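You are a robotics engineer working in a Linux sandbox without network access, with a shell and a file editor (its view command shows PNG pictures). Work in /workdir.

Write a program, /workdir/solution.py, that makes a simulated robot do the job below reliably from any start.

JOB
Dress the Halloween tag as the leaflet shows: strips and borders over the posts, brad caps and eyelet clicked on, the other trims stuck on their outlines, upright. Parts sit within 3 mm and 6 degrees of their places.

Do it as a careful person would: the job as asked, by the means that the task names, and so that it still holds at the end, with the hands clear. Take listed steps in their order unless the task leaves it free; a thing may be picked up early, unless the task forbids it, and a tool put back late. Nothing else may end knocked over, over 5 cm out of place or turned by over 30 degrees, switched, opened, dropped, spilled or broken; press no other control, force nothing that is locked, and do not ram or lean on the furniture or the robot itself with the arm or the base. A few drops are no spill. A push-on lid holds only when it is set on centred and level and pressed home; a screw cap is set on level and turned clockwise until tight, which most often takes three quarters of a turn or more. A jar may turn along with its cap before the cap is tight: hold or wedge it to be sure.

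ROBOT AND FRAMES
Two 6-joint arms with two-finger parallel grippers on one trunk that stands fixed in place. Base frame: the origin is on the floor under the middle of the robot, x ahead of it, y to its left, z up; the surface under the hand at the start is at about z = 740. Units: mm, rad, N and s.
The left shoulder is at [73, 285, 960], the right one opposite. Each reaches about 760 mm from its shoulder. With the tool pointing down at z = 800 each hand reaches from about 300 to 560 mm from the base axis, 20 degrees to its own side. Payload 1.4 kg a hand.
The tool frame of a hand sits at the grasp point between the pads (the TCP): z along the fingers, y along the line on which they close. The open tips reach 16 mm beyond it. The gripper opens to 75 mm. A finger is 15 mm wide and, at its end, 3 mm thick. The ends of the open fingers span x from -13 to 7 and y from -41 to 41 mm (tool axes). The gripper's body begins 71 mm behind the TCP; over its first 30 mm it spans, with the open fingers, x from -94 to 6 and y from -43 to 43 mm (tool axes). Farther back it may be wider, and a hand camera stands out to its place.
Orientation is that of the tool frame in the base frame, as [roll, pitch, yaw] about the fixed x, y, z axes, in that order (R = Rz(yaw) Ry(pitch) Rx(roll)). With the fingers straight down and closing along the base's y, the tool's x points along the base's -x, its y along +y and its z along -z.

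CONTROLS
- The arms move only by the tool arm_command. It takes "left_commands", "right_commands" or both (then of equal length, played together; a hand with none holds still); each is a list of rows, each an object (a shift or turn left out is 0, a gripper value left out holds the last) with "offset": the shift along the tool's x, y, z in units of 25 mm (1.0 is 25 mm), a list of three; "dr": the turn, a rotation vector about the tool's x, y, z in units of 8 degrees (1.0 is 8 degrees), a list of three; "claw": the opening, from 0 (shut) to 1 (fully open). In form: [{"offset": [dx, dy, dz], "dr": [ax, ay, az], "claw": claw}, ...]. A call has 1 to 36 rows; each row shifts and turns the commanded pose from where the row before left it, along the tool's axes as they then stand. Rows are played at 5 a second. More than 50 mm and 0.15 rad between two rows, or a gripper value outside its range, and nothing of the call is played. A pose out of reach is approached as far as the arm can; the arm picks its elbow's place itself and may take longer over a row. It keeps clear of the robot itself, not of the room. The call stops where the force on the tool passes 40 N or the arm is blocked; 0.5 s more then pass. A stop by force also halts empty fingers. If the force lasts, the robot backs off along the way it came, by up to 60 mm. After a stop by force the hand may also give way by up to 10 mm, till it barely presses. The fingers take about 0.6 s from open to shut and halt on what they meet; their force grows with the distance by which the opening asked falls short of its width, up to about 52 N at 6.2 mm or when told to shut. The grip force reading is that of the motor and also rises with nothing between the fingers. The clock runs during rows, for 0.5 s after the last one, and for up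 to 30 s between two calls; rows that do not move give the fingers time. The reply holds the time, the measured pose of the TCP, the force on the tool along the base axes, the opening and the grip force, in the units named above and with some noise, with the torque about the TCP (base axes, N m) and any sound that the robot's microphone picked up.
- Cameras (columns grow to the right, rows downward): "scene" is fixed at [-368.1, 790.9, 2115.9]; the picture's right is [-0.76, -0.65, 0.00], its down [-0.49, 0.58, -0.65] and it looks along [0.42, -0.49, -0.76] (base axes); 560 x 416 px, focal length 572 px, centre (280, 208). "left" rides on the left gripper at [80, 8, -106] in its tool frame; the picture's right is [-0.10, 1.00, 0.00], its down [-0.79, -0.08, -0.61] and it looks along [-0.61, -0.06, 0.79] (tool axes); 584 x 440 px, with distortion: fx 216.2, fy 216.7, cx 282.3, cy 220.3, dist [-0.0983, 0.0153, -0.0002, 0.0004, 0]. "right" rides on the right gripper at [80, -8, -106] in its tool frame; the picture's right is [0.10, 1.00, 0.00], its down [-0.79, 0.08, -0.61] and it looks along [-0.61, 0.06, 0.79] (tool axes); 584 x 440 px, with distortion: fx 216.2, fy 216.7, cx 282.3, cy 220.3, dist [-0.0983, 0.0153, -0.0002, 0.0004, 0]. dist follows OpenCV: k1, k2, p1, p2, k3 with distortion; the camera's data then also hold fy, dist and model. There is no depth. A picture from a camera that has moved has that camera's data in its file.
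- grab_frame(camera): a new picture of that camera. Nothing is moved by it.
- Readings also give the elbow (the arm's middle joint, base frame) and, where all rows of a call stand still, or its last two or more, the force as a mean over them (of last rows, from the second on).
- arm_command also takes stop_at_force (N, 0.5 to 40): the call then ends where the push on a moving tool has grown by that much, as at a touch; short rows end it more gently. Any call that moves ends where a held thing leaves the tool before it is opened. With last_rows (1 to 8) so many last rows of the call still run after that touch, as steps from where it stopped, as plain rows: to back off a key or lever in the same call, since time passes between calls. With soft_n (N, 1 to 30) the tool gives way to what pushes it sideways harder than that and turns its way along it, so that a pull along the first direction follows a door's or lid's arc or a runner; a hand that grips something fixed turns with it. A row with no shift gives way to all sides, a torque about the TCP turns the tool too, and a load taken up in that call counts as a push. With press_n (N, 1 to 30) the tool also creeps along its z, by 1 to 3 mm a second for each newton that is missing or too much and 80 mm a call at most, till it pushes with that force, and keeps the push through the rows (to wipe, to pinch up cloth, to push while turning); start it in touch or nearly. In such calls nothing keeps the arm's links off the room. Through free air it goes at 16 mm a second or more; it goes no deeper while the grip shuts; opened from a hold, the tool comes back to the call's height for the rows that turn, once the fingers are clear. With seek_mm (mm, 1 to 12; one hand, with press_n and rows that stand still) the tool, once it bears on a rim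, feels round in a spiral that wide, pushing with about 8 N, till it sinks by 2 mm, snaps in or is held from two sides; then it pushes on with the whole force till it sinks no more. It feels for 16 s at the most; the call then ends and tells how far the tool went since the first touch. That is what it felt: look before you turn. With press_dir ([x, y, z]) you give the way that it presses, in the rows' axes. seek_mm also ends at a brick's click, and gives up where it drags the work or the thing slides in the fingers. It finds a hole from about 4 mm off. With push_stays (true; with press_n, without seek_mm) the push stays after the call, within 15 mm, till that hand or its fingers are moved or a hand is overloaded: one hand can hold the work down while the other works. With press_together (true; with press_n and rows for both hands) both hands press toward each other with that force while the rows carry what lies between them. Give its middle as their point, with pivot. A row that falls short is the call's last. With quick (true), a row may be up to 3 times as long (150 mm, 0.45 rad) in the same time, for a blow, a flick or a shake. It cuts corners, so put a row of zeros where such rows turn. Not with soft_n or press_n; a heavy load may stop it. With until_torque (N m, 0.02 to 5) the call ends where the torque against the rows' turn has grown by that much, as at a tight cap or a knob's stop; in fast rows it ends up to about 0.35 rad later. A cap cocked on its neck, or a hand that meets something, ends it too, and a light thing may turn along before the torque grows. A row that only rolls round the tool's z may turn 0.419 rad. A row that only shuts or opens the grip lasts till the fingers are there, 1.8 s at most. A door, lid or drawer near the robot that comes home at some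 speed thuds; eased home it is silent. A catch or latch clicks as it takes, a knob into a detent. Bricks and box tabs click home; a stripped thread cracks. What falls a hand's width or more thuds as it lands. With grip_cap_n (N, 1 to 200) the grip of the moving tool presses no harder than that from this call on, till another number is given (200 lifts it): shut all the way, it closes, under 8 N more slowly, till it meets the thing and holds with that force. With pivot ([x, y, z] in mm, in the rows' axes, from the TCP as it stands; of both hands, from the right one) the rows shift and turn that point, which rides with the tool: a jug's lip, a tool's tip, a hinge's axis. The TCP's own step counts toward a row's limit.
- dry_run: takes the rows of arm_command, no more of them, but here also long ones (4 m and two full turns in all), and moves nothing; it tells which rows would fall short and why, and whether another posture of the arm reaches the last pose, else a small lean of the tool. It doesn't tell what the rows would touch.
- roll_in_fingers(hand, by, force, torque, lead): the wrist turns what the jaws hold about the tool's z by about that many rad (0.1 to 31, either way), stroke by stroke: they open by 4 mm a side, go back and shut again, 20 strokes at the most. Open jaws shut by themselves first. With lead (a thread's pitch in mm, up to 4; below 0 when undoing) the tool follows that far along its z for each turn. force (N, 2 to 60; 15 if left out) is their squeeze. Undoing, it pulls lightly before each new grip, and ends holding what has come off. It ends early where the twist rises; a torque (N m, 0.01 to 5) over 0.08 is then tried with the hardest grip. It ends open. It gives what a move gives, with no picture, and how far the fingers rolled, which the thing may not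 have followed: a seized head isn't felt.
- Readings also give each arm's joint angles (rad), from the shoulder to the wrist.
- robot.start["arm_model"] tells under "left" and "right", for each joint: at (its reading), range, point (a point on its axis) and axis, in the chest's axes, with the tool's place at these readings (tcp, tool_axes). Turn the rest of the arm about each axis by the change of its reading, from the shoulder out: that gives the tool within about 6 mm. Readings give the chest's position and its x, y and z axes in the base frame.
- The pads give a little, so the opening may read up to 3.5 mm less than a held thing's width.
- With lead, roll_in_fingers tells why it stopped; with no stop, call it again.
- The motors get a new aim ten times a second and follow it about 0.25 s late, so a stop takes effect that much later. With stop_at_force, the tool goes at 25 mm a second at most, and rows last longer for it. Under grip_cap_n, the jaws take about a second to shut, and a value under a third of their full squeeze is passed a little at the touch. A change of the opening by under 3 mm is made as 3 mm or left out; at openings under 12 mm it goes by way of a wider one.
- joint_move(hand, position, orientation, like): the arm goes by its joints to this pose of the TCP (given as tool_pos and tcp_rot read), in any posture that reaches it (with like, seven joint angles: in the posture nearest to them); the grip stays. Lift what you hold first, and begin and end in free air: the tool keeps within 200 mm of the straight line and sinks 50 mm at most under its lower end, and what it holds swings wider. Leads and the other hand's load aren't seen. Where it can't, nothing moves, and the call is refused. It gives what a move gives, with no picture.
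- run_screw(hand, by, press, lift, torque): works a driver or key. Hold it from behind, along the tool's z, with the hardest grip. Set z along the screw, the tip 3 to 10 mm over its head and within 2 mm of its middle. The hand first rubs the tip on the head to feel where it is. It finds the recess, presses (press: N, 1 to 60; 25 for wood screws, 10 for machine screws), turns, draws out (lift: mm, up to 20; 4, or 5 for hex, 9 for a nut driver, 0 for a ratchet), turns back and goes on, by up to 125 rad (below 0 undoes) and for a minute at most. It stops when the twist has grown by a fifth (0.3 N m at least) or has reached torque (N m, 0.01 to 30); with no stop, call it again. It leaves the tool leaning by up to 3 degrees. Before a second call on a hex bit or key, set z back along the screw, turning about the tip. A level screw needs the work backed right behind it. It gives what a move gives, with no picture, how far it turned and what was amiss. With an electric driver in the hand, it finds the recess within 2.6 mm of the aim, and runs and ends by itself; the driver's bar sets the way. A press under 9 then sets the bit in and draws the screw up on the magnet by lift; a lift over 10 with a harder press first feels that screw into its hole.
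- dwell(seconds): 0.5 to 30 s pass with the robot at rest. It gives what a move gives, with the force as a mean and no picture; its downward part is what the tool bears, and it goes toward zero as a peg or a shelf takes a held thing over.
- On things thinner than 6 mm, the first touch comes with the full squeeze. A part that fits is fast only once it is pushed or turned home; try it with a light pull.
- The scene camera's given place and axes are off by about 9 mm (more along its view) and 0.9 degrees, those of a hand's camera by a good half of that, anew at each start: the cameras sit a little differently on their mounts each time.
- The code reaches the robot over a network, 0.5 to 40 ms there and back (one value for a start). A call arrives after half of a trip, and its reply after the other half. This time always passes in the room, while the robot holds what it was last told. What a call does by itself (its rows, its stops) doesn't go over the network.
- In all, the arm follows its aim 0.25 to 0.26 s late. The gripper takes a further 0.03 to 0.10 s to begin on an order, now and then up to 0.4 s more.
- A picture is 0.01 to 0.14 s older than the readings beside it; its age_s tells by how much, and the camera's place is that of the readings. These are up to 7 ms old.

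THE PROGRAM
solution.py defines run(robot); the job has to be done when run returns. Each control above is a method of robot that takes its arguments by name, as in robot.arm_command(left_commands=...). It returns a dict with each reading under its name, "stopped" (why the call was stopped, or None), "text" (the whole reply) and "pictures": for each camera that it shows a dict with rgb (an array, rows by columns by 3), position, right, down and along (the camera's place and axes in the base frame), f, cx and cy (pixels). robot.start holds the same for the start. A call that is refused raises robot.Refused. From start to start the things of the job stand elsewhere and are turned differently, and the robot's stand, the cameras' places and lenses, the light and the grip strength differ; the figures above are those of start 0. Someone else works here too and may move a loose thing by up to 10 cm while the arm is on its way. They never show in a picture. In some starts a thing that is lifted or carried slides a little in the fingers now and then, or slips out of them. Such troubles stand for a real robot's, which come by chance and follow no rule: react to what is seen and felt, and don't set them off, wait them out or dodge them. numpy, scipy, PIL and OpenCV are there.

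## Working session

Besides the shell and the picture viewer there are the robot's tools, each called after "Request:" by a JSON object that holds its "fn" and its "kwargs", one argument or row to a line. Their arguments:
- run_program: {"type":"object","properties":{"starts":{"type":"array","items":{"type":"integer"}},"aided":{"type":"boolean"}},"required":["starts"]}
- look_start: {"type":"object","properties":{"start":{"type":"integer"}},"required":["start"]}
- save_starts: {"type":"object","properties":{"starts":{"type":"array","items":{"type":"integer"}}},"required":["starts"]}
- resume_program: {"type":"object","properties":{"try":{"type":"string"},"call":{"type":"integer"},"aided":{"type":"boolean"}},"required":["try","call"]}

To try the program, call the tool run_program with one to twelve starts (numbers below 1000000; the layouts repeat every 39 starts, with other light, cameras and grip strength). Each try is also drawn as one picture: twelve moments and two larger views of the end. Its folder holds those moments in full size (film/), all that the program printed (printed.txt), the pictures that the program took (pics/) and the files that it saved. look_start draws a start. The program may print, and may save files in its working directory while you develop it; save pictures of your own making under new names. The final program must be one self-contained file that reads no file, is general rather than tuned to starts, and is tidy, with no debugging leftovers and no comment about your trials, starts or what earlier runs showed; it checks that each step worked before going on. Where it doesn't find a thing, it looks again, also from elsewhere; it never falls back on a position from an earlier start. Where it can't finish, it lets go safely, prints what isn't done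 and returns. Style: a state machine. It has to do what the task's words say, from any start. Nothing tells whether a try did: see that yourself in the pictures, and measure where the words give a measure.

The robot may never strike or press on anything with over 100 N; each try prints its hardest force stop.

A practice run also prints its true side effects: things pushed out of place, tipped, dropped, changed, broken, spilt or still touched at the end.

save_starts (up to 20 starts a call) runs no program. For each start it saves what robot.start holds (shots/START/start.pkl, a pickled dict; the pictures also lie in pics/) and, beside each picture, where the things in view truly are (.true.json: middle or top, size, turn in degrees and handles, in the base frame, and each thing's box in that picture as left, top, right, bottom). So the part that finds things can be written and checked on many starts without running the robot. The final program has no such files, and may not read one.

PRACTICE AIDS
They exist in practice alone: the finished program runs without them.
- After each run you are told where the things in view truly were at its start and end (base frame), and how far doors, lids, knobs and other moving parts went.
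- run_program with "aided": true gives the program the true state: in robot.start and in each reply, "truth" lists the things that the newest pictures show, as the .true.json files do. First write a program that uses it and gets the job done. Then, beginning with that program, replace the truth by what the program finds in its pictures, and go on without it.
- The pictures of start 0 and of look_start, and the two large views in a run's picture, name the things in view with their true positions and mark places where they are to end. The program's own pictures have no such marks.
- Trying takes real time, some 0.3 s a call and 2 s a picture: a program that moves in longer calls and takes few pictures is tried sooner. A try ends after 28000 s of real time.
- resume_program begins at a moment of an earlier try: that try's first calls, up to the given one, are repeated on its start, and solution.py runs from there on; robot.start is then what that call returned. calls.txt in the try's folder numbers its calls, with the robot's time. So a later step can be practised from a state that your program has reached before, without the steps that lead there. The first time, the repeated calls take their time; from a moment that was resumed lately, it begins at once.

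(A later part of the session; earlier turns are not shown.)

Request:
{"fn": "run_program", "kwargs": {
  "starts": [468,469,470,473,475,478,481,483,486,489,495,499],
  "aided": true
}}

```text
start 468: the program ran to its end; ended at 711 s after 619 calls; force stops 0; side effects: tg tag is still touched; picture: runs/042_start468/film.png
truly, at the start (base frame, mm): glitter strip middle [390.0, 90.0, 757.0], turned -90.0 degrees; glitter strip middle [390.0, -120.0, 757.0], turned -90.0 degrees; pumpkin border middle [490.0, 215.0, 757.0], turned -90.0 degrees; bone border middle [425.0, 215.0, 757.0], turned -90.0 degrees; cat picture middle [350.0, 215.0, 759.0], turned -90.0 degrees; poison label middle [485.0, -205.0, 760.0], turned -90.0 degrees; venom label middle [485.0, -285.0, 760.0], turned -90.0 degrees; paper rosette middle [383.0, -196.0, 755.0], turned -39.0 degrees; paper rosette middle [352.0, -312.0, 755.0], turned -60.0 degrees; paper rosette middle [395.0, -284.0, 755.0], turned -73.0 degrees; chipboard bat middle [266.0, 215.0, 760.0], turned -90.0 degrees; brad cap middle [284.0, -222.0, 754.0], turned 178.0 degrees; brad cap middle [287.0, -164.0, 754.0], turned 36.0 degrees; brad cap middle [333.0, -174.0, 754.0], turned 35.0 degrees; brad cap middle [313.0, -414.0, 746.0], turned 134.0 degrees; tufted eyelet middle [256.0, -314.0, 757.0], turned -168.0 degrees
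truly, at the end (base frame, mm): glitter strip middle [378.0, 35.0, 754.0], turned -90.0 degrees; glitter strip middle [378.0, -65.0, 754.0], turned -90.0 degrees; pumpkin border middle [290.0, -16.0, 757.0], turned -90.0 degrees; bone border middle [467.0, -15.0, 757.0], turned -90.0 degrees; cat picture middle [422.0, -14.0, 755.0], turned -88.0 degrees; poison label middle [369.0, 7.0, 756.0], turned -89.0 degrees; chipboard bat middle [437.0, -25.0, 761.0], turned -88.0 degrees; brad cap middle [290.0, 35.0, 765.0], turned -139.0 degrees; brad cap middle [466.0, -65.0, 765.0], turned 102.0 degrees; brad cap middle [466.0, 35.0, 765.0], turned 71.0 degrees; brad cap middle [290.0, -65.0, 765.0], turned -165.0 degrees; tag project board middle [375.0, -15.0, 748.0], turned -90.0 degrees; jumbo tag middle [390.0, -15.0, 756.0], turned -90.0 degrees; tag leaflet middle [650.0, -15.0, 873.0], turned -90.0 degrees; purple t-shirt middle [583.0, 479.0, 772.0], its own corners (two of the hem, then the upper outer ends) [[504.0, 475.0, 741.0], [576.0, 483.0, 741.0], [632.0, 381.0, 741.0], [528.0, 556.0, 741.0]], the middle of its top edge [667.0, 457.0, 745.0], 20% lying open
TIMEOUT
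Setback in grip: the fingers have not closed on the bat
calls 619 sim 711 real 3822 cpu 29 tries [1, 1, 1, 1, 1, 1, 1, 1, 1, 2, 1, 0, 0, 0, 0, 0]

start 469: the program ran to its end; ended at 942 s after 776 calls; force stops 0; side effects: tg eyelet is still touched; picture: runs/042_start469/film.png
truly, at the start (base frame, mm): glitter strip middle [490.0, 90.0, 757.0], turned -90.0 degrees; glitter strip middle [490.0, -120.0, 757.0], turned -90.0 degrees; pumpkin border middle [590.0, 215.0, 757.0], turned -90.0 degrees; bone border middle [525.0, 215.0, 757.0], turned -90.0 degrees; cat picture middle [450.0, 215.0, 759.0], turned -90.0 degrees; poison label middle [585.0, -205.0, 760.0], turned -90.0 degrees; venom label middle [585.0, -285.0, 760.0], turned -90.0 degrees; paper rosette middle [461.0, -214.0, 755.0], turned -107.0 degrees; paper rosette middle [510.0, -245.0, 763.0], turned -90.0 degrees; paper rosette middle [469.0, -293.0, 755.0], turned -46.0 degrees; chipboard bat middle [366.0, 215.0, 760.0], turned -90.0 degrees; brad cap middle [398.0, -302.0, 754.0], turned -24.0 degrees; brad cap middle [403.0, -247.0, 754.0], turned -5.0 degrees; brad cap middle [352.0, -143.0, 754.0], turned -141.0 degrees; brad cap middle [287.0, -314.0, 746.0], turned -93.0 degrees; tufted eyelet middle [339.0, -43.0, 757.0], turned -45.0 degrees
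truly, at the end (base frame, mm): glitter strip middle [477.0, 35.0, 754.0], turned -90.0 degrees; glitter strip middle [477.0, -65.0, 754.0], turned -90.0 degrees; pumpkin border middle [390.0, -14.0, 757.0], turned -90.0 degrees; bone border middle [566.0, -15.0, 757.0], turned -90.0 degrees; cat picture middle [522.0, -15.0, 755.0], turned -90.0 degrees; poison label middle [470.0, 6.0, 756.0], turned -90.0 degrees; venom label middle [470.0, -35.0, 756.0], turned -90.0 degrees; paper rosette middle [431.0, 12.0, 760.0], turned -152.0 degrees; paper rosette middle [432.0, -15.0, 760.0], turned -30.0 degrees; paper rosette middle [431.0, -42.0, 760.0], turned 45.0 degrees; chipboard bat middle [538.0, -25.0, 762.0], turned -90.0 degrees; brad cap middle [390.0, 35.0, 765.0], turned 68.0 degrees; brad cap middle [565.0, -66.0, 765.0], turned 7.0 degrees; brad cap middle [566.0, 34.0, 765.0], turned -108.0 degrees; brad cap middle [389.0, -65.0, 765.0], turned -64.0 degrees; tufted eyelet middle [348.0, -85.0, 780.0], turned 58.0 degrees
TIMEOUT
Setback in grip: the fingers have not closed on the poison label
calls 776 sim 942 real 3800 cpu 37 tries [1, 1, 1, 1, 1, 1, 1, 1, 1, 1, 2, 1, 1, 1, 1, 2]

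start 470: the program ran to its end; ended at 999 s after 778 calls; force stops 0; side effects: none; picture: runs/042_start470/film.png
truly, at the start (base frame, mm): glitter strip middle [490.0, 190.0, 757.0], turned -90.0 degrees; glitter strip middle [490.0, -20.0, 757.0], turned -90.0 degrees; pumpkin border middle [590.0, 315.0, 757.0], turned -90.0 degrees; bone border middle [525.0, 315.0, 757.0], turned -90.0 degrees; cat picture middle [450.0, 315.0, 759.0], turned -90.0 degrees; poison label middle [585.0, -105.0, 760.0], turned -90.0 degrees; venom label middle [585.0, -185.0, 760.0], turned -90.0 degrees; paper rosette middle [452.0, -98.0, 755.0], turned 87.0 degrees; paper rosette middle [516.0, -198.0, 763.0], turned -167.0 degrees; paper rosette middle [464.0, -166.0, 755.0], turned 69.0 degrees; chipboard bat middle [366.0, 315.0, 760.0], turned -90.0 degrees; brad cap middle [282.0, 155.0, 746.0], turned -19.0 degrees; brad cap middle [389.0, -58.0, 754.0], turned -45.0 degrees; brad cap middle [291.0, 67.0, 746.0], turned 45.0 degrees; brad cap middle [645.0, -286.0, 746.0], turned -41.0 degrees; tufted eyelet middle [460.0, -282.0, 749.0], turned -87.0 degrees
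truly, at the end (base frame, mm): glitter strip middle [479.0, 136.0, 754.0], turned -90.0 degrees; glitter strip middle [478.0, 36.0, 754.0], turned -90.0 degrees; pumpkin border middle [391.0, 85.0, 757.0], turned -90.0 degrees; bone border middle [567.0, 85.0, 757.0], turned -90.0 degrees; cat picture middle [530.0, 88.0, 755.0], turned -90.0 degrees; poison label middle [470.0, 105.0, 756.0], turned -91.0 degrees; venom label middle [470.0, 66.0, 756.0], turned -90.0 degrees; paper rosette middle [452.0, -98.0, 755.0], turned 87.0 degrees; paper rosette middle [464.0, -166.0, 755.0], turned 69.0 degrees; brad cap middle [566.0, 35.0, 765.0], turned -9.0 degrees; brad cap middle [566.0, 135.0, 765.0], turned -15.0 degrees; brad cap middle [390.0, 35.0, 765.0], turned 61.0 degrees; brad cap middle [390.0, 135.0, 765.0], turned 4.0 degrees; tufted eyelet middle [460.0, -282.0, 749.0], turned -87.0 degrees; jumbo tag middle [490.0, 85.0, 756.0], turned -90.0 degrees; tag project board middle [475.0, 85.0, 748.0], turned -90.0 degrees
TIMEOUT
No brad cap is in sight; looking again.
Setback in grip: the fingers have not closed on the cat picture x4
No cat picture is in reach; looking again.
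DEV skip cat picture
No bat is in reach; looking again. x2
DEV skip bat
calls 778 sim 999 real 3854 cpu 48 tries [1, 1, 1, 1, 1, 1, 1, 9, 1, 1, 0, 0, 0, 0]

start 473: the program ran to its end; ended at 1148 s after 934 calls; force stops 0; side effects: none; picture: runs/042_start473/film.png
truly, at the start (base frame, mm): glitter strip middle [490.0, 190.0, 757.0], turned -90.0 degrees; glitter strip middle [490.0, -20.0, 757.0], turned -90.0 degrees; pumpkin border middle [590.0, 315.0, 757.0], turned -90.0 degrees; bone border middle [525.0, 315.0, 757.0], turned -90.0 degrees; cat picture middle [450.0, 315.0, 759.0], turned -90.0 degrees; poison label middle [585.0, -105.0, 760.0], turned -90.0 degrees; venom label middle [585.0, -185.0, 760.0], turned -90.0 degrees; paper rosette middle [510.0, -85.0, 763.0], turned -90.0 degrees; paper rosette middle [510.0, -145.0, 763.0], turned -90.0 degrees; paper rosette middle [462.0, -211.0, 755.0], turned 135.0 degrees; chipboard bat middle [366.0, 315.0, 760.0], turned -90.0 degrees; brad cap middle [393.0, -277.0, 746.0], turned 72.0 degrees; brad cap middle [361.0, 169.0, 754.0], turned -82.0 degrees; brad cap middle [323.0, -64.0, 754.0], turned -21.0 degrees; brad cap middle [289.0, -112.0, 746.0], turned -100.0 degrees; tufted eyelet middle [379.0, -85.0, 757.0], turned -112.0 degrees
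truly, at the end (base frame, mm): glitter strip middle [479.0, 136.0, 754.0], turned -90.0 degrees; glitter strip middle [479.0, 36.0, 754.0], turned -90.0 degrees; pumpkin border middle [392.0, 86.0, 757.0], turned -90.0 degrees; bone border middle [567.0, 86.0, 757.0], turned -90.0 degrees; cat picture middle [525.0, 86.0, 755.0], turned -90.0 degrees; poison label middle [471.0, 106.0, 756.0], turned -88.0 degrees; venom label middle [471.0, 67.0, 756.0], turned -90.0 degrees; paper rosette middle [432.0, 113.0, 760.0], turned -75.0 degrees; paper rosette middle [431.0, 85.0, 760.0], turned -45.0 degrees; paper rosette middle [433.0, 57.0, 760.0], turned -166.0 degrees; chipboard bat middle [541.0, 76.0, 762.0], turned -90.0 degrees; brad cap middle [391.0, 35.0, 765.0], turned -167.0 degrees; brad cap middle [567.0, 136.0, 765.0], turned -67.0 degrees; brad cap middle [567.0, 36.0, 765.0], turned 9.0 degrees; brad cap middle [391.0, 135.0, 765.0], turned -111.0 degrees; tufted eyelet middle [595.0, 86.0, 764.0], turned 103.0 degrees
Setback in carry: the eyelet sits badly in the fingers
The tag is dressed.
calls 934 sim 1148 real 3675 cpu 40 tries [1, 1, 1, 1, 1, 1, 1, 1, 1, 1, 2, 2, 1, 1, 1, 3]

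start 475: the program ran to its end; ended at 745 s after 572 calls; force stops 0; side effects: none; picture: runs/042_start475/film.png
truly, at the start (base frame, mm): glitter strip middle [490.0, 90.0, 757.0], turned -90.0 degrees; glitter strip middle [490.0, -120.0, 757.0], turned -90.0 degrees; pumpkin border middle [590.0, 215.0, 757.0], turned -90.0 degrees; bone border middle [525.0, 215.0, 757.0], turned -90.0 degrees; cat picture middle [450.0, 215.0, 759.0], turned -90.0 degrees; poison label middle [585.0, -205.0, 760.0], turned -90.0 degrees; venom label middle [585.0, -285.0, 760.0], turned -90.0 degrees; paper rosette middle [519.0, -159.0, 755.0], turned -84.0 degrees; paper rosette middle [452.0, -284.0, 755.0], turned -41.0 degrees; paper rosette middle [526.0, -261.0, 757.0], turned -12.0 degrees; chipboard bat middle [366.0, 215.0, 760.0], turned -90.0 degrees; brad cap middle [622.0, -293.0, 754.0], turned 163.0 degrees; brad cap middle [445.0, -178.0, 754.0], turned 37.0 degrees; brad cap middle [560.0, -368.0, 746.0], turned -157.0 degrees; brad cap middle [628.0, -367.0, 746.0], turned 141.0 degrees; tufted eyelet middle [335.0, -70.0, 757.0], turned 52.0 degrees
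truly, at the end (base frame, mm): glitter strip middle [479.0, 34.0, 754.0], turned -90.0 degrees; glitter strip middle [479.0, -66.0, 754.0], turned -90.0 degrees; pumpkin border middle [391.0, -16.0, 757.0], turned -90.0 degrees; bone border middle [567.0, -16.0, 757.0], turned -90.0 degrees; cat picture middle [526.0, -15.0, 756.0], turned -89.0 degrees; poison label middle [585.0, -205.0, 760.0], turned -90.0 degrees; venom label middle [585.0, -285.0, 760.0], turned -90.0 degrees; paper rosette middle [519.0, -159.0, 755.0], turned -84.0 degrees; paper rosette middle [452.0, -284.0, 755.0], turned -41.0 degrees; paper rosette middle [527.0, -261.0, 757.0], turned -13.0 degrees; chipboard bat middle [539.0, -26.0, 761.0], turned -90.0 degrees; brad cap middle [567.0, -66.0, 765.0], turned -167.0 degrees; brad cap middle [567.0, 34.0, 765.0], turned 51.0 degrees; brad cap middle [391.0, 34.0, 765.0], turned 30.0 degrees; brad cap middle [391.0, -66.0, 765.0], turned -159.0 degrees; tufted eyelet middle [334.0, -69.0, 757.0], turned 135.0 degrees
TIMEOUT
The brad cap is not where it was.
Setback in grip: the fingers have not closed on the cat picture
No cat picture is in reach; looking again. x2
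DEV skip cat picture
The bat is not right; taking it again.
calls 572 sim 746 real 3863 cpu 35 tries [1, 1, 1, 1, 1, 1, 5, 1, 2, 0, 0, 0, 0, 0, 0]

start 478: the program ran to its end; ended at 1042 s after 813 calls; force stops 0; side effects: none; picture: runs/042_start478/film.png
truly, at the start (base frame, mm): glitter strip middle [440.0, 40.0, 757.0], turned -90.0 degrees; glitter strip middle [440.0, -170.0, 757.0], turned -90.0 degrees; pumpkin border middle [540.0, 165.0, 757.0], turned -90.0 degrees; bone border middle [475.0, 165.0, 757.0], turned -90.0 degrees; cat picture middle [400.0, 165.0, 759.0], turned -90.0 degrees; poison label middle [535.0, -255.0, 760.0], turned -90.0 degrees; venom label middle [535.0, -335.0, 760.0], turned -90.0 degrees; paper rosette middle [444.0, -253.0, 757.0], turned -48.0 degrees; paper rosette middle [476.0, -336.0, 757.0], turned 136.0 degrees; paper rosette middle [400.0, -335.0, 755.0], turned 35.0 degrees; chipboard bat middle [316.0, 165.0, 760.0], turned -90.0 degrees; brad cap middle [537.0, -436.0, 746.0], turned 115.0 degrees; brad cap middle [235.0, -279.0, 746.0], turned 6.0 degrees; brad cap middle [344.0, -320.0, 754.0], turned -131.0 degrees; brad cap middle [249.0, -17.0, 746.0], turned 27.0 degrees; tufted eyelet middle [351.0, -251.0, 757.0], turned -13.0 degrees
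truly, at the end (base frame, mm): glitter strip middle [428.0, -15.0, 754.0], turned -90.0 degrees; glitter strip middle [428.0, -114.0, 754.0], turned -90.0 degrees; pumpkin border middle [341.0, -64.0, 757.0], turned -90.0 degrees; bone border middle [516.0, -65.0, 757.0], turned -90.0 degrees; cat picture middle [474.0, -63.0, 755.0], turned -90.0 degrees; poison label middle [421.0, -43.0, 757.0], turned -90.0 degrees; venom label middle [421.0, -85.0, 756.0], turned -90.0 degrees; paper rosette middle [382.0, -37.0, 760.0], turned -59.0 degrees; paper rosette middle [381.0, -66.0, 760.0], turned -165.0 degrees; paper rosette middle [381.0, -93.0, 760.0], turned 109.0 degrees; chipboard bat middle [489.0, -74.0, 761.0], turned -90.0 degrees; brad cap middle [341.0, -115.0, 765.0], turned 24.0 degrees; brad cap middle [341.0, -15.0, 765.0], turned 136.0 degrees; brad cap middle [517.0, -114.0, 765.0], turned -11.0 degrees; brad cap middle [517.0, -14.0, 765.0], turned 174.0 degrees; tufted eyelet middle [545.0, -64.0, 764.0], turned -32.0 degrees
Setback in click: the brad cap does not click
The tag is dressed.
calls 813 sim 1042 real 2820 cpu 46 tries [1, 1, 1, 1, 1, 1, 5, 1, 1, 1, 1, 1, 1, 1, 1, 2]

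start 481: the program ran to its end; ended at 852 s after 718 calls; force stops 0; side effects: none; picture: runs/042_start481/film.png
truly, at the start (base frame, mm): glitter strip middle [490.0, 190.0, 757.0], turned -90.0 degrees; glitter strip middle [490.0, -20.0, 757.0], turned -90.0 degrees; pumpkin border middle [590.0, 315.0, 757.0], turned -90.0 degrees; bone border middle [525.0, 315.0, 757.0], turned -90.0 degrees; cat picture middle [450.0, 315.0, 759.0], turned -90.0 degrees; poison label middle [585.0, -105.0, 760.0], turned -90.0 degrees; venom label middle [585.0, -185.0, 760.0], turned -90.0 degrees; paper rosette middle [492.0, -143.0, 758.0], turned -73.0 degrees; paper rosette middle [453.0, -176.0, 755.0], turned 68.0 degrees; paper rosette middle [510.0, -205.0, 763.0], turned -90.0 degrees; chipboard bat middle [366.0, 315.0, 760.0], turned -90.0 degrees; brad cap middle [319.0, 99.0, 754.0], turned 70.0 degrees; brad cap middle [422.0, -315.0, 746.0], turned 58.0 degrees; brad cap middle [327.0, -285.0, 746.0], turned 101.0 degrees; brad cap middle [323.0, -97.0, 754.0], turned 92.0 degrees; tufted eyelet middle [287.0, -187.0, 749.0], turned -138.0 degrees
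truly, at the end (base frame, mm): glitter strip middle [479.0, 136.0, 754.0], turned -90.0 degrees; glitter strip middle [479.0, 35.0, 754.0], turned -90.0 degrees; pumpkin border middle [391.0, 86.0, 757.0], turned -90.0 degrees; bone border middle [567.0, 85.0, 757.0], turned -90.0 degrees; cat picture middle [524.0, 85.0, 755.0], turned -90.0 degrees; poison label middle [471.0, 106.0, 756.0], turned -90.0 degrees; venom label middle [586.0, -190.0, 759.0], turned -95.0 degrees; paper rosette middle [491.0, -143.0, 758.0], turned -73.0 degrees; paper rosette middle [453.0, -176.0, 755.0], turned 68.0 degrees; paper rosette middle [510.0, -205.0, 763.0], turned -90.0 degrees; chipboard bat middle [537.0, 75.0, 761.0], turned -89.0 degrees; brad cap middle [567.0, 135.0, 765.0], turned 98.0 degrees; brad cap middle [391.0, 35.0, 765.0], turned 47.0 degrees; brad cap middle [391.0, 135.0, 765.0], turned 149.0 degrees; brad cap middle [567.0, 35.0, 765.0], turned 128.0 degrees; tufted eyelet middle [287.0, -187.0, 749.0], turned -138.0 degrees
Setback in carry: the poison label sits badly in the fingers
Setback in grip: stopped in row 3 (left hand): the held thing left the tool; the commanded pose is now the measured one
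Setback in carry: the venom label sits badly in the fingers
Not done: the venom label is not stuck on.
Not done: the orange rosette is not stuck on.
Not done: the purple rosette is not stuck on.
Not done: the g
calls 718 sim 852 real 2502 cpu 36 tries [1, 1, 1, 1, 1, 1, 1, 1, 1, 1, 4, 1, 0, 0, 0, 0]

start 483: the program ran to its end; ended at 765 s after 634 calls; force stops 0; side effects: none; picture: runs/042_start483/film.png
truly, at the start (base frame, mm): glitter strip middle [390.0, 140.0, 757.0], turned -90.0 degrees; glitter strip middle [390.0, -70.0, 757.0], turned -90.0 degrees; pumpkin border middle [490.0, 265.0, 757.0], turned -90.0 degrees; bone border middle [425.0, 265.0, 757.0], turned -90.0 degrees; cat picture middle [350.0, 265.0, 759.0], turned -90.0 degrees; poison label middle [485.0, -155.0, 760.0], turned -90.0 degrees; venom label middle [485.0, -235.0, 760.0], turned -90.0 degrees; paper rosette middle [374.0, -178.0, 755.0], turned -80.0 degrees; paper rosette middle [415.0, -235.0, 757.0], turned 88.0 degrees; paper rosette middle [363.0, -236.0, 755.0], turned 70.0 degrees; chipboard bat middle [266.0, 265.0, 760.0], turned -90.0 degrees; brad cap middle [296.0, -190.0, 754.0], turned 127.0 degrees; brad cap middle [413.0, -290.0, 754.0], turned 164.0 degrees; brad cap middle [228.0, 62.0, 754.0], turned 43.0 degrees; brad cap middle [240.0, -103.0, 754.0], turned -49.0 degrees; tufted eyelet middle [198.0, -106.0, 749.0], turned -168.0 degrees
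truly, at the end (base frame, mm): glitter strip middle [378.0, 85.0, 754.0], turned -90.0 degrees; glitter strip middle [378.0, -15.0, 754.0], turned -90.0 degrees; pumpkin border middle [291.0, 35.0, 757.0], turned -90.0 degrees; bone border middle [467.0, 35.0, 757.0], turned -90.0 degrees; cat picture middle [425.0, 35.0, 755.0], turned -90.0 degrees; poison label middle [371.0, 55.0, 756.0], turned -90.0 degrees; venom label middle [372.0, 14.0, 756.0], turned -90.0 degrees; paper rosette middle [332.0, 62.0, 760.0], turned 10.0 degrees; paper rosette middle [331.0, 35.0, 760.0], turned 55.0 degrees; paper rosette middle [332.0, 7.0, 760.0], turned 129.0 degrees; chipboard bat middle [441.0, 25.0, 761.0], turned -91.0 degrees; brad cap middle [291.0, 85.0, 765.0], turned 111.0 degrees; brad cap middle [291.0, -15.0, 765.0], turned 152.0 degrees; brad cap middle [467.0, 85.0, 765.0], turned 148.0 degrees; brad cap middle [467.0, -15.0, 765.0], turned -23.0 degrees; tufted eyelet middle [198.0, -106.0, 749.0], turned -168.0 degrees
No brad cap is in reach; looking again.
No eyelet is in reach; looking again. x2
Setback in choose: the right hand has no way there x2
DEV skip eyelet
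The tag is dressed.
calls 634 sim 765 real 2355 cpu 34 tries [1, 1, 1, 1, 1, 1, 1, 7, 1, 1, 1, 1, 1, 1, 1]

start 486: the program ran to its end; ended at 1382 s after 1155 calls; force stops 0; side effects: tg eyelet is still touched; picture: runs/042_start486/film.png
truly, at the start (base frame, mm): glitter strip middle [390.0, 190.0, 757.0], turned -90.0 degrees; glitter strip middle [390.0, -20.0, 757.0], turned -90.0 degrees; pumpkin border middle [490.0, 315.0, 757.0], turned -90.0 degrees; bone border middle [425.0, 315.0, 757.0], turned -90.0 degrees; cat picture middle [350.0, 315.0, 759.0], turned -90.0 degrees; poison label middle [485.0, -105.0, 760.0], turned -90.0 degrees; venom label middle [485.0, -185.0, 760.0], turned -90.0 degrees; paper rosette middle [354.0, -102.0, 755.0], turned 162.0 degrees; paper rosette middle [410.0, -145.0, 763.0], turned -90.0 degrees; paper rosette middle [430.0, -214.0, 757.0], turned -95.0 degrees; chipboard bat middle [266.0, 315.0, 760.0], turned -90.0 degrees; brad cap middle [364.0, -286.0, 746.0], turned 124.0 degrees; brad cap middle [243.0, 4.0, 754.0], turned 112.0 degrees; brad cap middle [217.0, -55.0, 754.0], turned 38.0 degrees; brad cap middle [249.0, 80.0, 754.0], turned -8.0 degrees; tufted eyelet middle [264.0, -306.0, 749.0], turned -108.0 degrees
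truly, at the end (base frame, mm): glitter strip middle [377.0, 134.0, 755.0], turned -90.0 degrees; glitter strip middle [377.0, 34.0, 758.0], turned -90.0 degrees; pumpkin border middle [290.0, 84.0, 759.0], turned -90.0 degrees; bone border middle [465.0, 84.0, 759.0], turned -90.0 degrees; cat picture middle [422.0, 82.0, 758.0], turned -91.0 degrees; poison label middle [369.0, 104.0, 758.0], turned -90.0 degrees; venom label middle [369.0, 64.0, 759.0], turned -91.0 degrees; paper rosette middle [330.0, 112.0, 761.0], turned -168.0 degrees; paper rosette middle [330.0, 84.0, 762.0], turned -30.0 degrees; paper rosette middle [330.0, 57.0, 763.0], turned -21.0 degrees; chipboard bat middle [438.0, 73.0, 764.0], turned -91.0 degrees; brad cap middle [289.0, 35.0, 769.0], turned 167.0 degrees; brad cap middle [465.0, 34.0, 769.0], turned 31.0 degrees; brad cap middle [289.0, 135.0, 765.0], turned 73.0 degrees; brad cap middle [465.0, 134.0, 765.0], turned 6.0 degrees; tufted eyelet middle [370.0, -50.0, 777.0], turned 57.0 degrees
TIMEOUT
Setback in click: stopped in row 11 (right hand): the arm was blocked (hand on something outside); the commanded pose is now the measured one x2
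Setback in seat: the eyelet does not go into its hole x3
calls 1155 sim 1382 real 3801 cpu 54 tries [1, 1, 1, 1, 1, 1, 1, 1, 1, 1, 1, 1, 1, 1, 1, 7]

start 489: the program ran to its end; ended at 1154 s after 947 calls; force stops 0; side effects: none; picture: runs/042_start489/film.png
truly, at the start (base frame, mm): glitter strip middle [440.0, 40.0, 757.0], turned -90.0 degrees; glitter strip middle [440.0, -170.0, 757.0], turned -90.0 degrees; pumpkin border middle [540.0, 165.0, 757.0], turned -90.0 degrees; bone border middle [475.0, 165.0, 757.0], turned -90.0 degrees; cat picture middle [400.0, 165.0, 759.0], turned -90.0 degrees; poison label middle [535.0, -255.0, 760.0], turned -90.0 degrees; venom label middle [535.0, -335.0, 760.0], turned -90.0 degrees; paper rosette middle [423.0, -251.0, 755.0], turned 113.0 degrees; paper rosette middle [471.0, -321.0, 755.0], turned 154.0 degrees; paper rosette middle [407.0, -365.0, 755.0], turned -76.0 degrees; chipboard bat middle [316.0, 165.0, 760.0], turned -90.0 degrees; brad cap middle [339.0, -479.0, 746.0], turned 111.0 degrees; brad cap middle [270.0, -455.0, 746.0], turned 27.0 degrees; brad cap middle [300.0, -214.0, 754.0], turned 114.0 degrees; brad cap middle [559.0, -449.0, 746.0], turned 163.0 degrees; tufted eyelet middle [580.0, -345.0, 757.0], turned 8.0 degrees
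truly, at the end (base frame, mm): glitter strip middle [428.0, -15.0, 754.0], turned -90.0 degrees; glitter strip middle [428.0, -115.0, 754.0], turned -90.0 degrees; pumpkin border middle [341.0, -65.0, 757.0], turned -90.0 degrees; bone border middle [517.0, -65.0, 757.0], turned -90.0 degrees; cat picture middle [474.0, -65.0, 755.0], turned -90.0 degrees; poison label middle [421.0, -44.0, 756.0], turned -90.0 degrees; venom label middle [420.0, -85.0, 756.0], turned -91.0 degrees; paper rosette middle [382.0, -37.0, 760.0], turned 143.0 degrees; paper rosette middle [382.0, -64.0, 760.0], turned -71.0 degrees; paper rosette middle [382.0, -93.0, 760.0], turned 29.0 degrees; chipboard bat middle [489.0, -76.0, 761.0], turned -89.0 degrees; brad cap middle [340.0, -115.0, 765.0], turned -174.0 degrees; brad cap middle [340.0, -15.0, 765.0], turned 103.0 degrees; brad cap middle [516.0, -15.0, 765.0], turned 87.0 degrees; brad cap middle [516.0, -115.0, 765.0], turned 149.0 degrees; tufted eyelet middle [544.0, -65.0, 764.0], turned -76.0 degrees
Setback in approach: the right hand has no way there
Setback in click: the brad cap does not click
Setback in seat: the eyelet does not go into its hole
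Setback in carry: the eyelet sits badly in the fingers
The tag is dressed.
calls 947 sim 1154 real 2337 cpu 44 tries [1, 1, 1, 1, 2, 2, 1, 1, 1, 1, 1, 1, 1, 1, 1, 5]

start 495: the program ran to its end; ended at 823 s after 645 calls; force stops 0; side effects: none; picture: runs/042_start495/film.png
truly, at the start (base frame, mm): glitter strip middle [440.0, 90.0, 757.0], turned -90.0 degrees; glitter strip middle [440.0, -120.0, 757.0], turned -90.0 degrees; pumpkin border middle [540.0, 215.0, 757.0], turned -90.0 degrees; bone border middle [475.0, 215.0, 757.0], turned -90.0 degrees; cat picture middle [400.0, 215.0, 759.0], turned -90.0 degrees; poison label middle [535.0, -205.0, 760.0], turned -90.0 degrees; venom label middle [535.0, -285.0, 760.0], turned -90.0 degrees; paper rosette middle [452.0, -208.0, 755.0], turned -4.0 degrees; paper rosette middle [476.0, -264.0, 757.0], turned -49.0 degrees; paper rosette middle [404.0, -291.0, 755.0], turned -59.0 degrees; chipboard bat middle [316.0, 215.0, 760.0], turned -90.0 degrees; brad cap middle [231.0, 158.0, 746.0], turned 82.0 degrees; brad cap middle [361.0, -289.0, 754.0], turned 134.0 degrees; brad cap middle [502.0, -321.0, 754.0], turned 179.0 degrees; brad cap middle [234.0, 23.0, 746.0], turned 66.0 degrees; tufted eyelet middle [609.0, -275.0, 749.0], turned 2.0 degrees
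truly, at the end (base frame, mm): glitter strip middle [429.0, 35.0, 754.0], turned -90.0 degrees; glitter strip middle [428.0, -65.0, 754.0], turned -90.0 degrees; pumpkin border middle [341.0, -15.0, 757.0], turned -90.0 degrees; bone border middle [517.0, -15.0, 757.0], turned -90.0 degrees; cat picture middle [474.0, -15.0, 755.0], turned -90.0 degrees; poison label middle [420.0, 5.0, 756.0], turned -90.0 degrees; venom label middle [420.0, -36.0, 756.0], turned -90.0 degrees; paper rosette middle [381.0, 12.0, 760.0], turned -3.0 degrees; paper rosette middle [381.0, -15.0, 760.0], turned 91.0 degrees; paper rosette middle [381.0, -44.0, 760.0], turned 16.0 degrees; chipboard bat middle [489.0, -25.0, 762.0], turned -89.0 degrees; brad cap middle [341.0, 35.0, 765.0], turned 85.0 degrees; brad cap middle [340.0, -65.0, 765.0], turned 149.0 degrees; brad cap middle [516.0, -65.0, 765.0], turned -151.0 degrees; brad cap middle [517.0, 35.0, 765.0], turned 177.0 degrees; tufted eyelet middle [544.0, -15.0, 764.0], turned 45.0 degrees
Setback in wake: the right hand cannot make out the tag
Setback in approach: the left hand has no way there x4
Setback in approach: the right hand has no way there
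The tag is dressed.
calls 645 sim 822 real 2608 cpu 33 tries [1, 1, 1, 1, 5, 1, 1, 1, 1, 1, 1, 1, 1, 1, 1, 3]

start 499: the program ran to its end; ended at 1074 s after 847 calls; force stops 0; side effects: tg tag is still touched; tg eyelet is still touched; picture: runs/042_start499/film.png
truly, at the start (base frame, mm): glitter strip middle [490.0, 140.0, 757.0], turned -90.0 degrees; glitter strip middle [490.0, -70.0, 757.0], turned -90.0 degrees; pumpkin border middle [590.0, 265.0, 757.0], turned -90.0 degrees; bone border middle [525.0, 265.0, 757.0], turned -90.0 degrees; cat picture middle [450.0, 265.0, 759.0], turned -90.0 degrees; poison label middle [585.0, -155.0, 760.0], turned -90.0 degrees; venom label middle [585.0, -235.0, 760.0], turned -90.0 degrees; paper rosette middle [458.0, -90.0, 755.0], turned -52.0 degrees; paper rosette middle [477.0, -203.0, 755.0], turned -94.0 degrees; paper rosette middle [510.0, -255.0, 763.0], turned -90.0 degrees; chipboard bat middle [366.0, 265.0, 760.0], turned -90.0 degrees; brad cap middle [335.0, 61.0, 754.0], turned -134.0 degrees; brad cap middle [540.0, -320.0, 746.0], turned -21.0 degrees; brad cap middle [536.0, -339.0, 746.0], turned 46.0 degrees; brad cap middle [385.0, -292.0, 754.0], turned 86.0 degrees; tufted eyelet middle [279.0, -107.0, 749.0], turned -101.0 degrees
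truly, at the end (base frame, mm): glitter strip middle [478.0, 86.0, 755.0], turned -90.0 degrees; glitter strip middle [479.0, -14.0, 755.0], turned -90.0 degrees; pumpkin border middle [391.0, 35.0, 758.0], turned -90.0 degrees; bone border middle [566.0, 36.0, 758.0], turned -90.0 degrees; cat picture middle [524.0, 35.0, 756.0], turned -90.0 degrees; poison label middle [469.0, 56.0, 757.0], turned -90.0 degrees; venom label middle [470.0, 15.0, 757.0], turned -90.0 degrees; paper rosette middle [430.0, 63.0, 760.0], turned -37.0 degrees; paper rosette middle [432.0, 35.0, 760.0], turned -169.0 degrees; paper rosette middle [430.0, 7.0, 760.0], turned -15.0 degrees; chipboard bat middle [538.0, 26.0, 762.0], turned -88.0 degrees; brad cap middle [566.0, 86.0, 765.0], turned -119.0 degrees; brad cap middle [566.0, -14.0, 765.0], turned 104.0 degrees; brad cap middle [390.0, 85.0, 765.0], turned 106.0 degrees; brad cap middle [390.0, -15.0, 765.0], turned 64.0 degrees; tufted eyelet middle [594.0, 36.0, 764.0], turned -120.0 degrees
solution.py:643: RuntimeWarning: invalid value encountered in log
  return np.median(-np.diff(np.log(self.sample(self.project(points)) + 12)), 0) if len(points) > 20 else BOARD_HUE
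TIMEOUT
The brad cap is not where it was.
Setback in grip: stopped in row 5 (right hand): the held thing left the tool; the commanded pose is now the measured one
No brad cap is in reach; looking again.
calls 847 sim 1074 real 3805 cpu 51 tries [1, 1, 1, 1, 1, 8, 3, 7, 1, 1, 1, 1, 1, 1, 1, 2]
```

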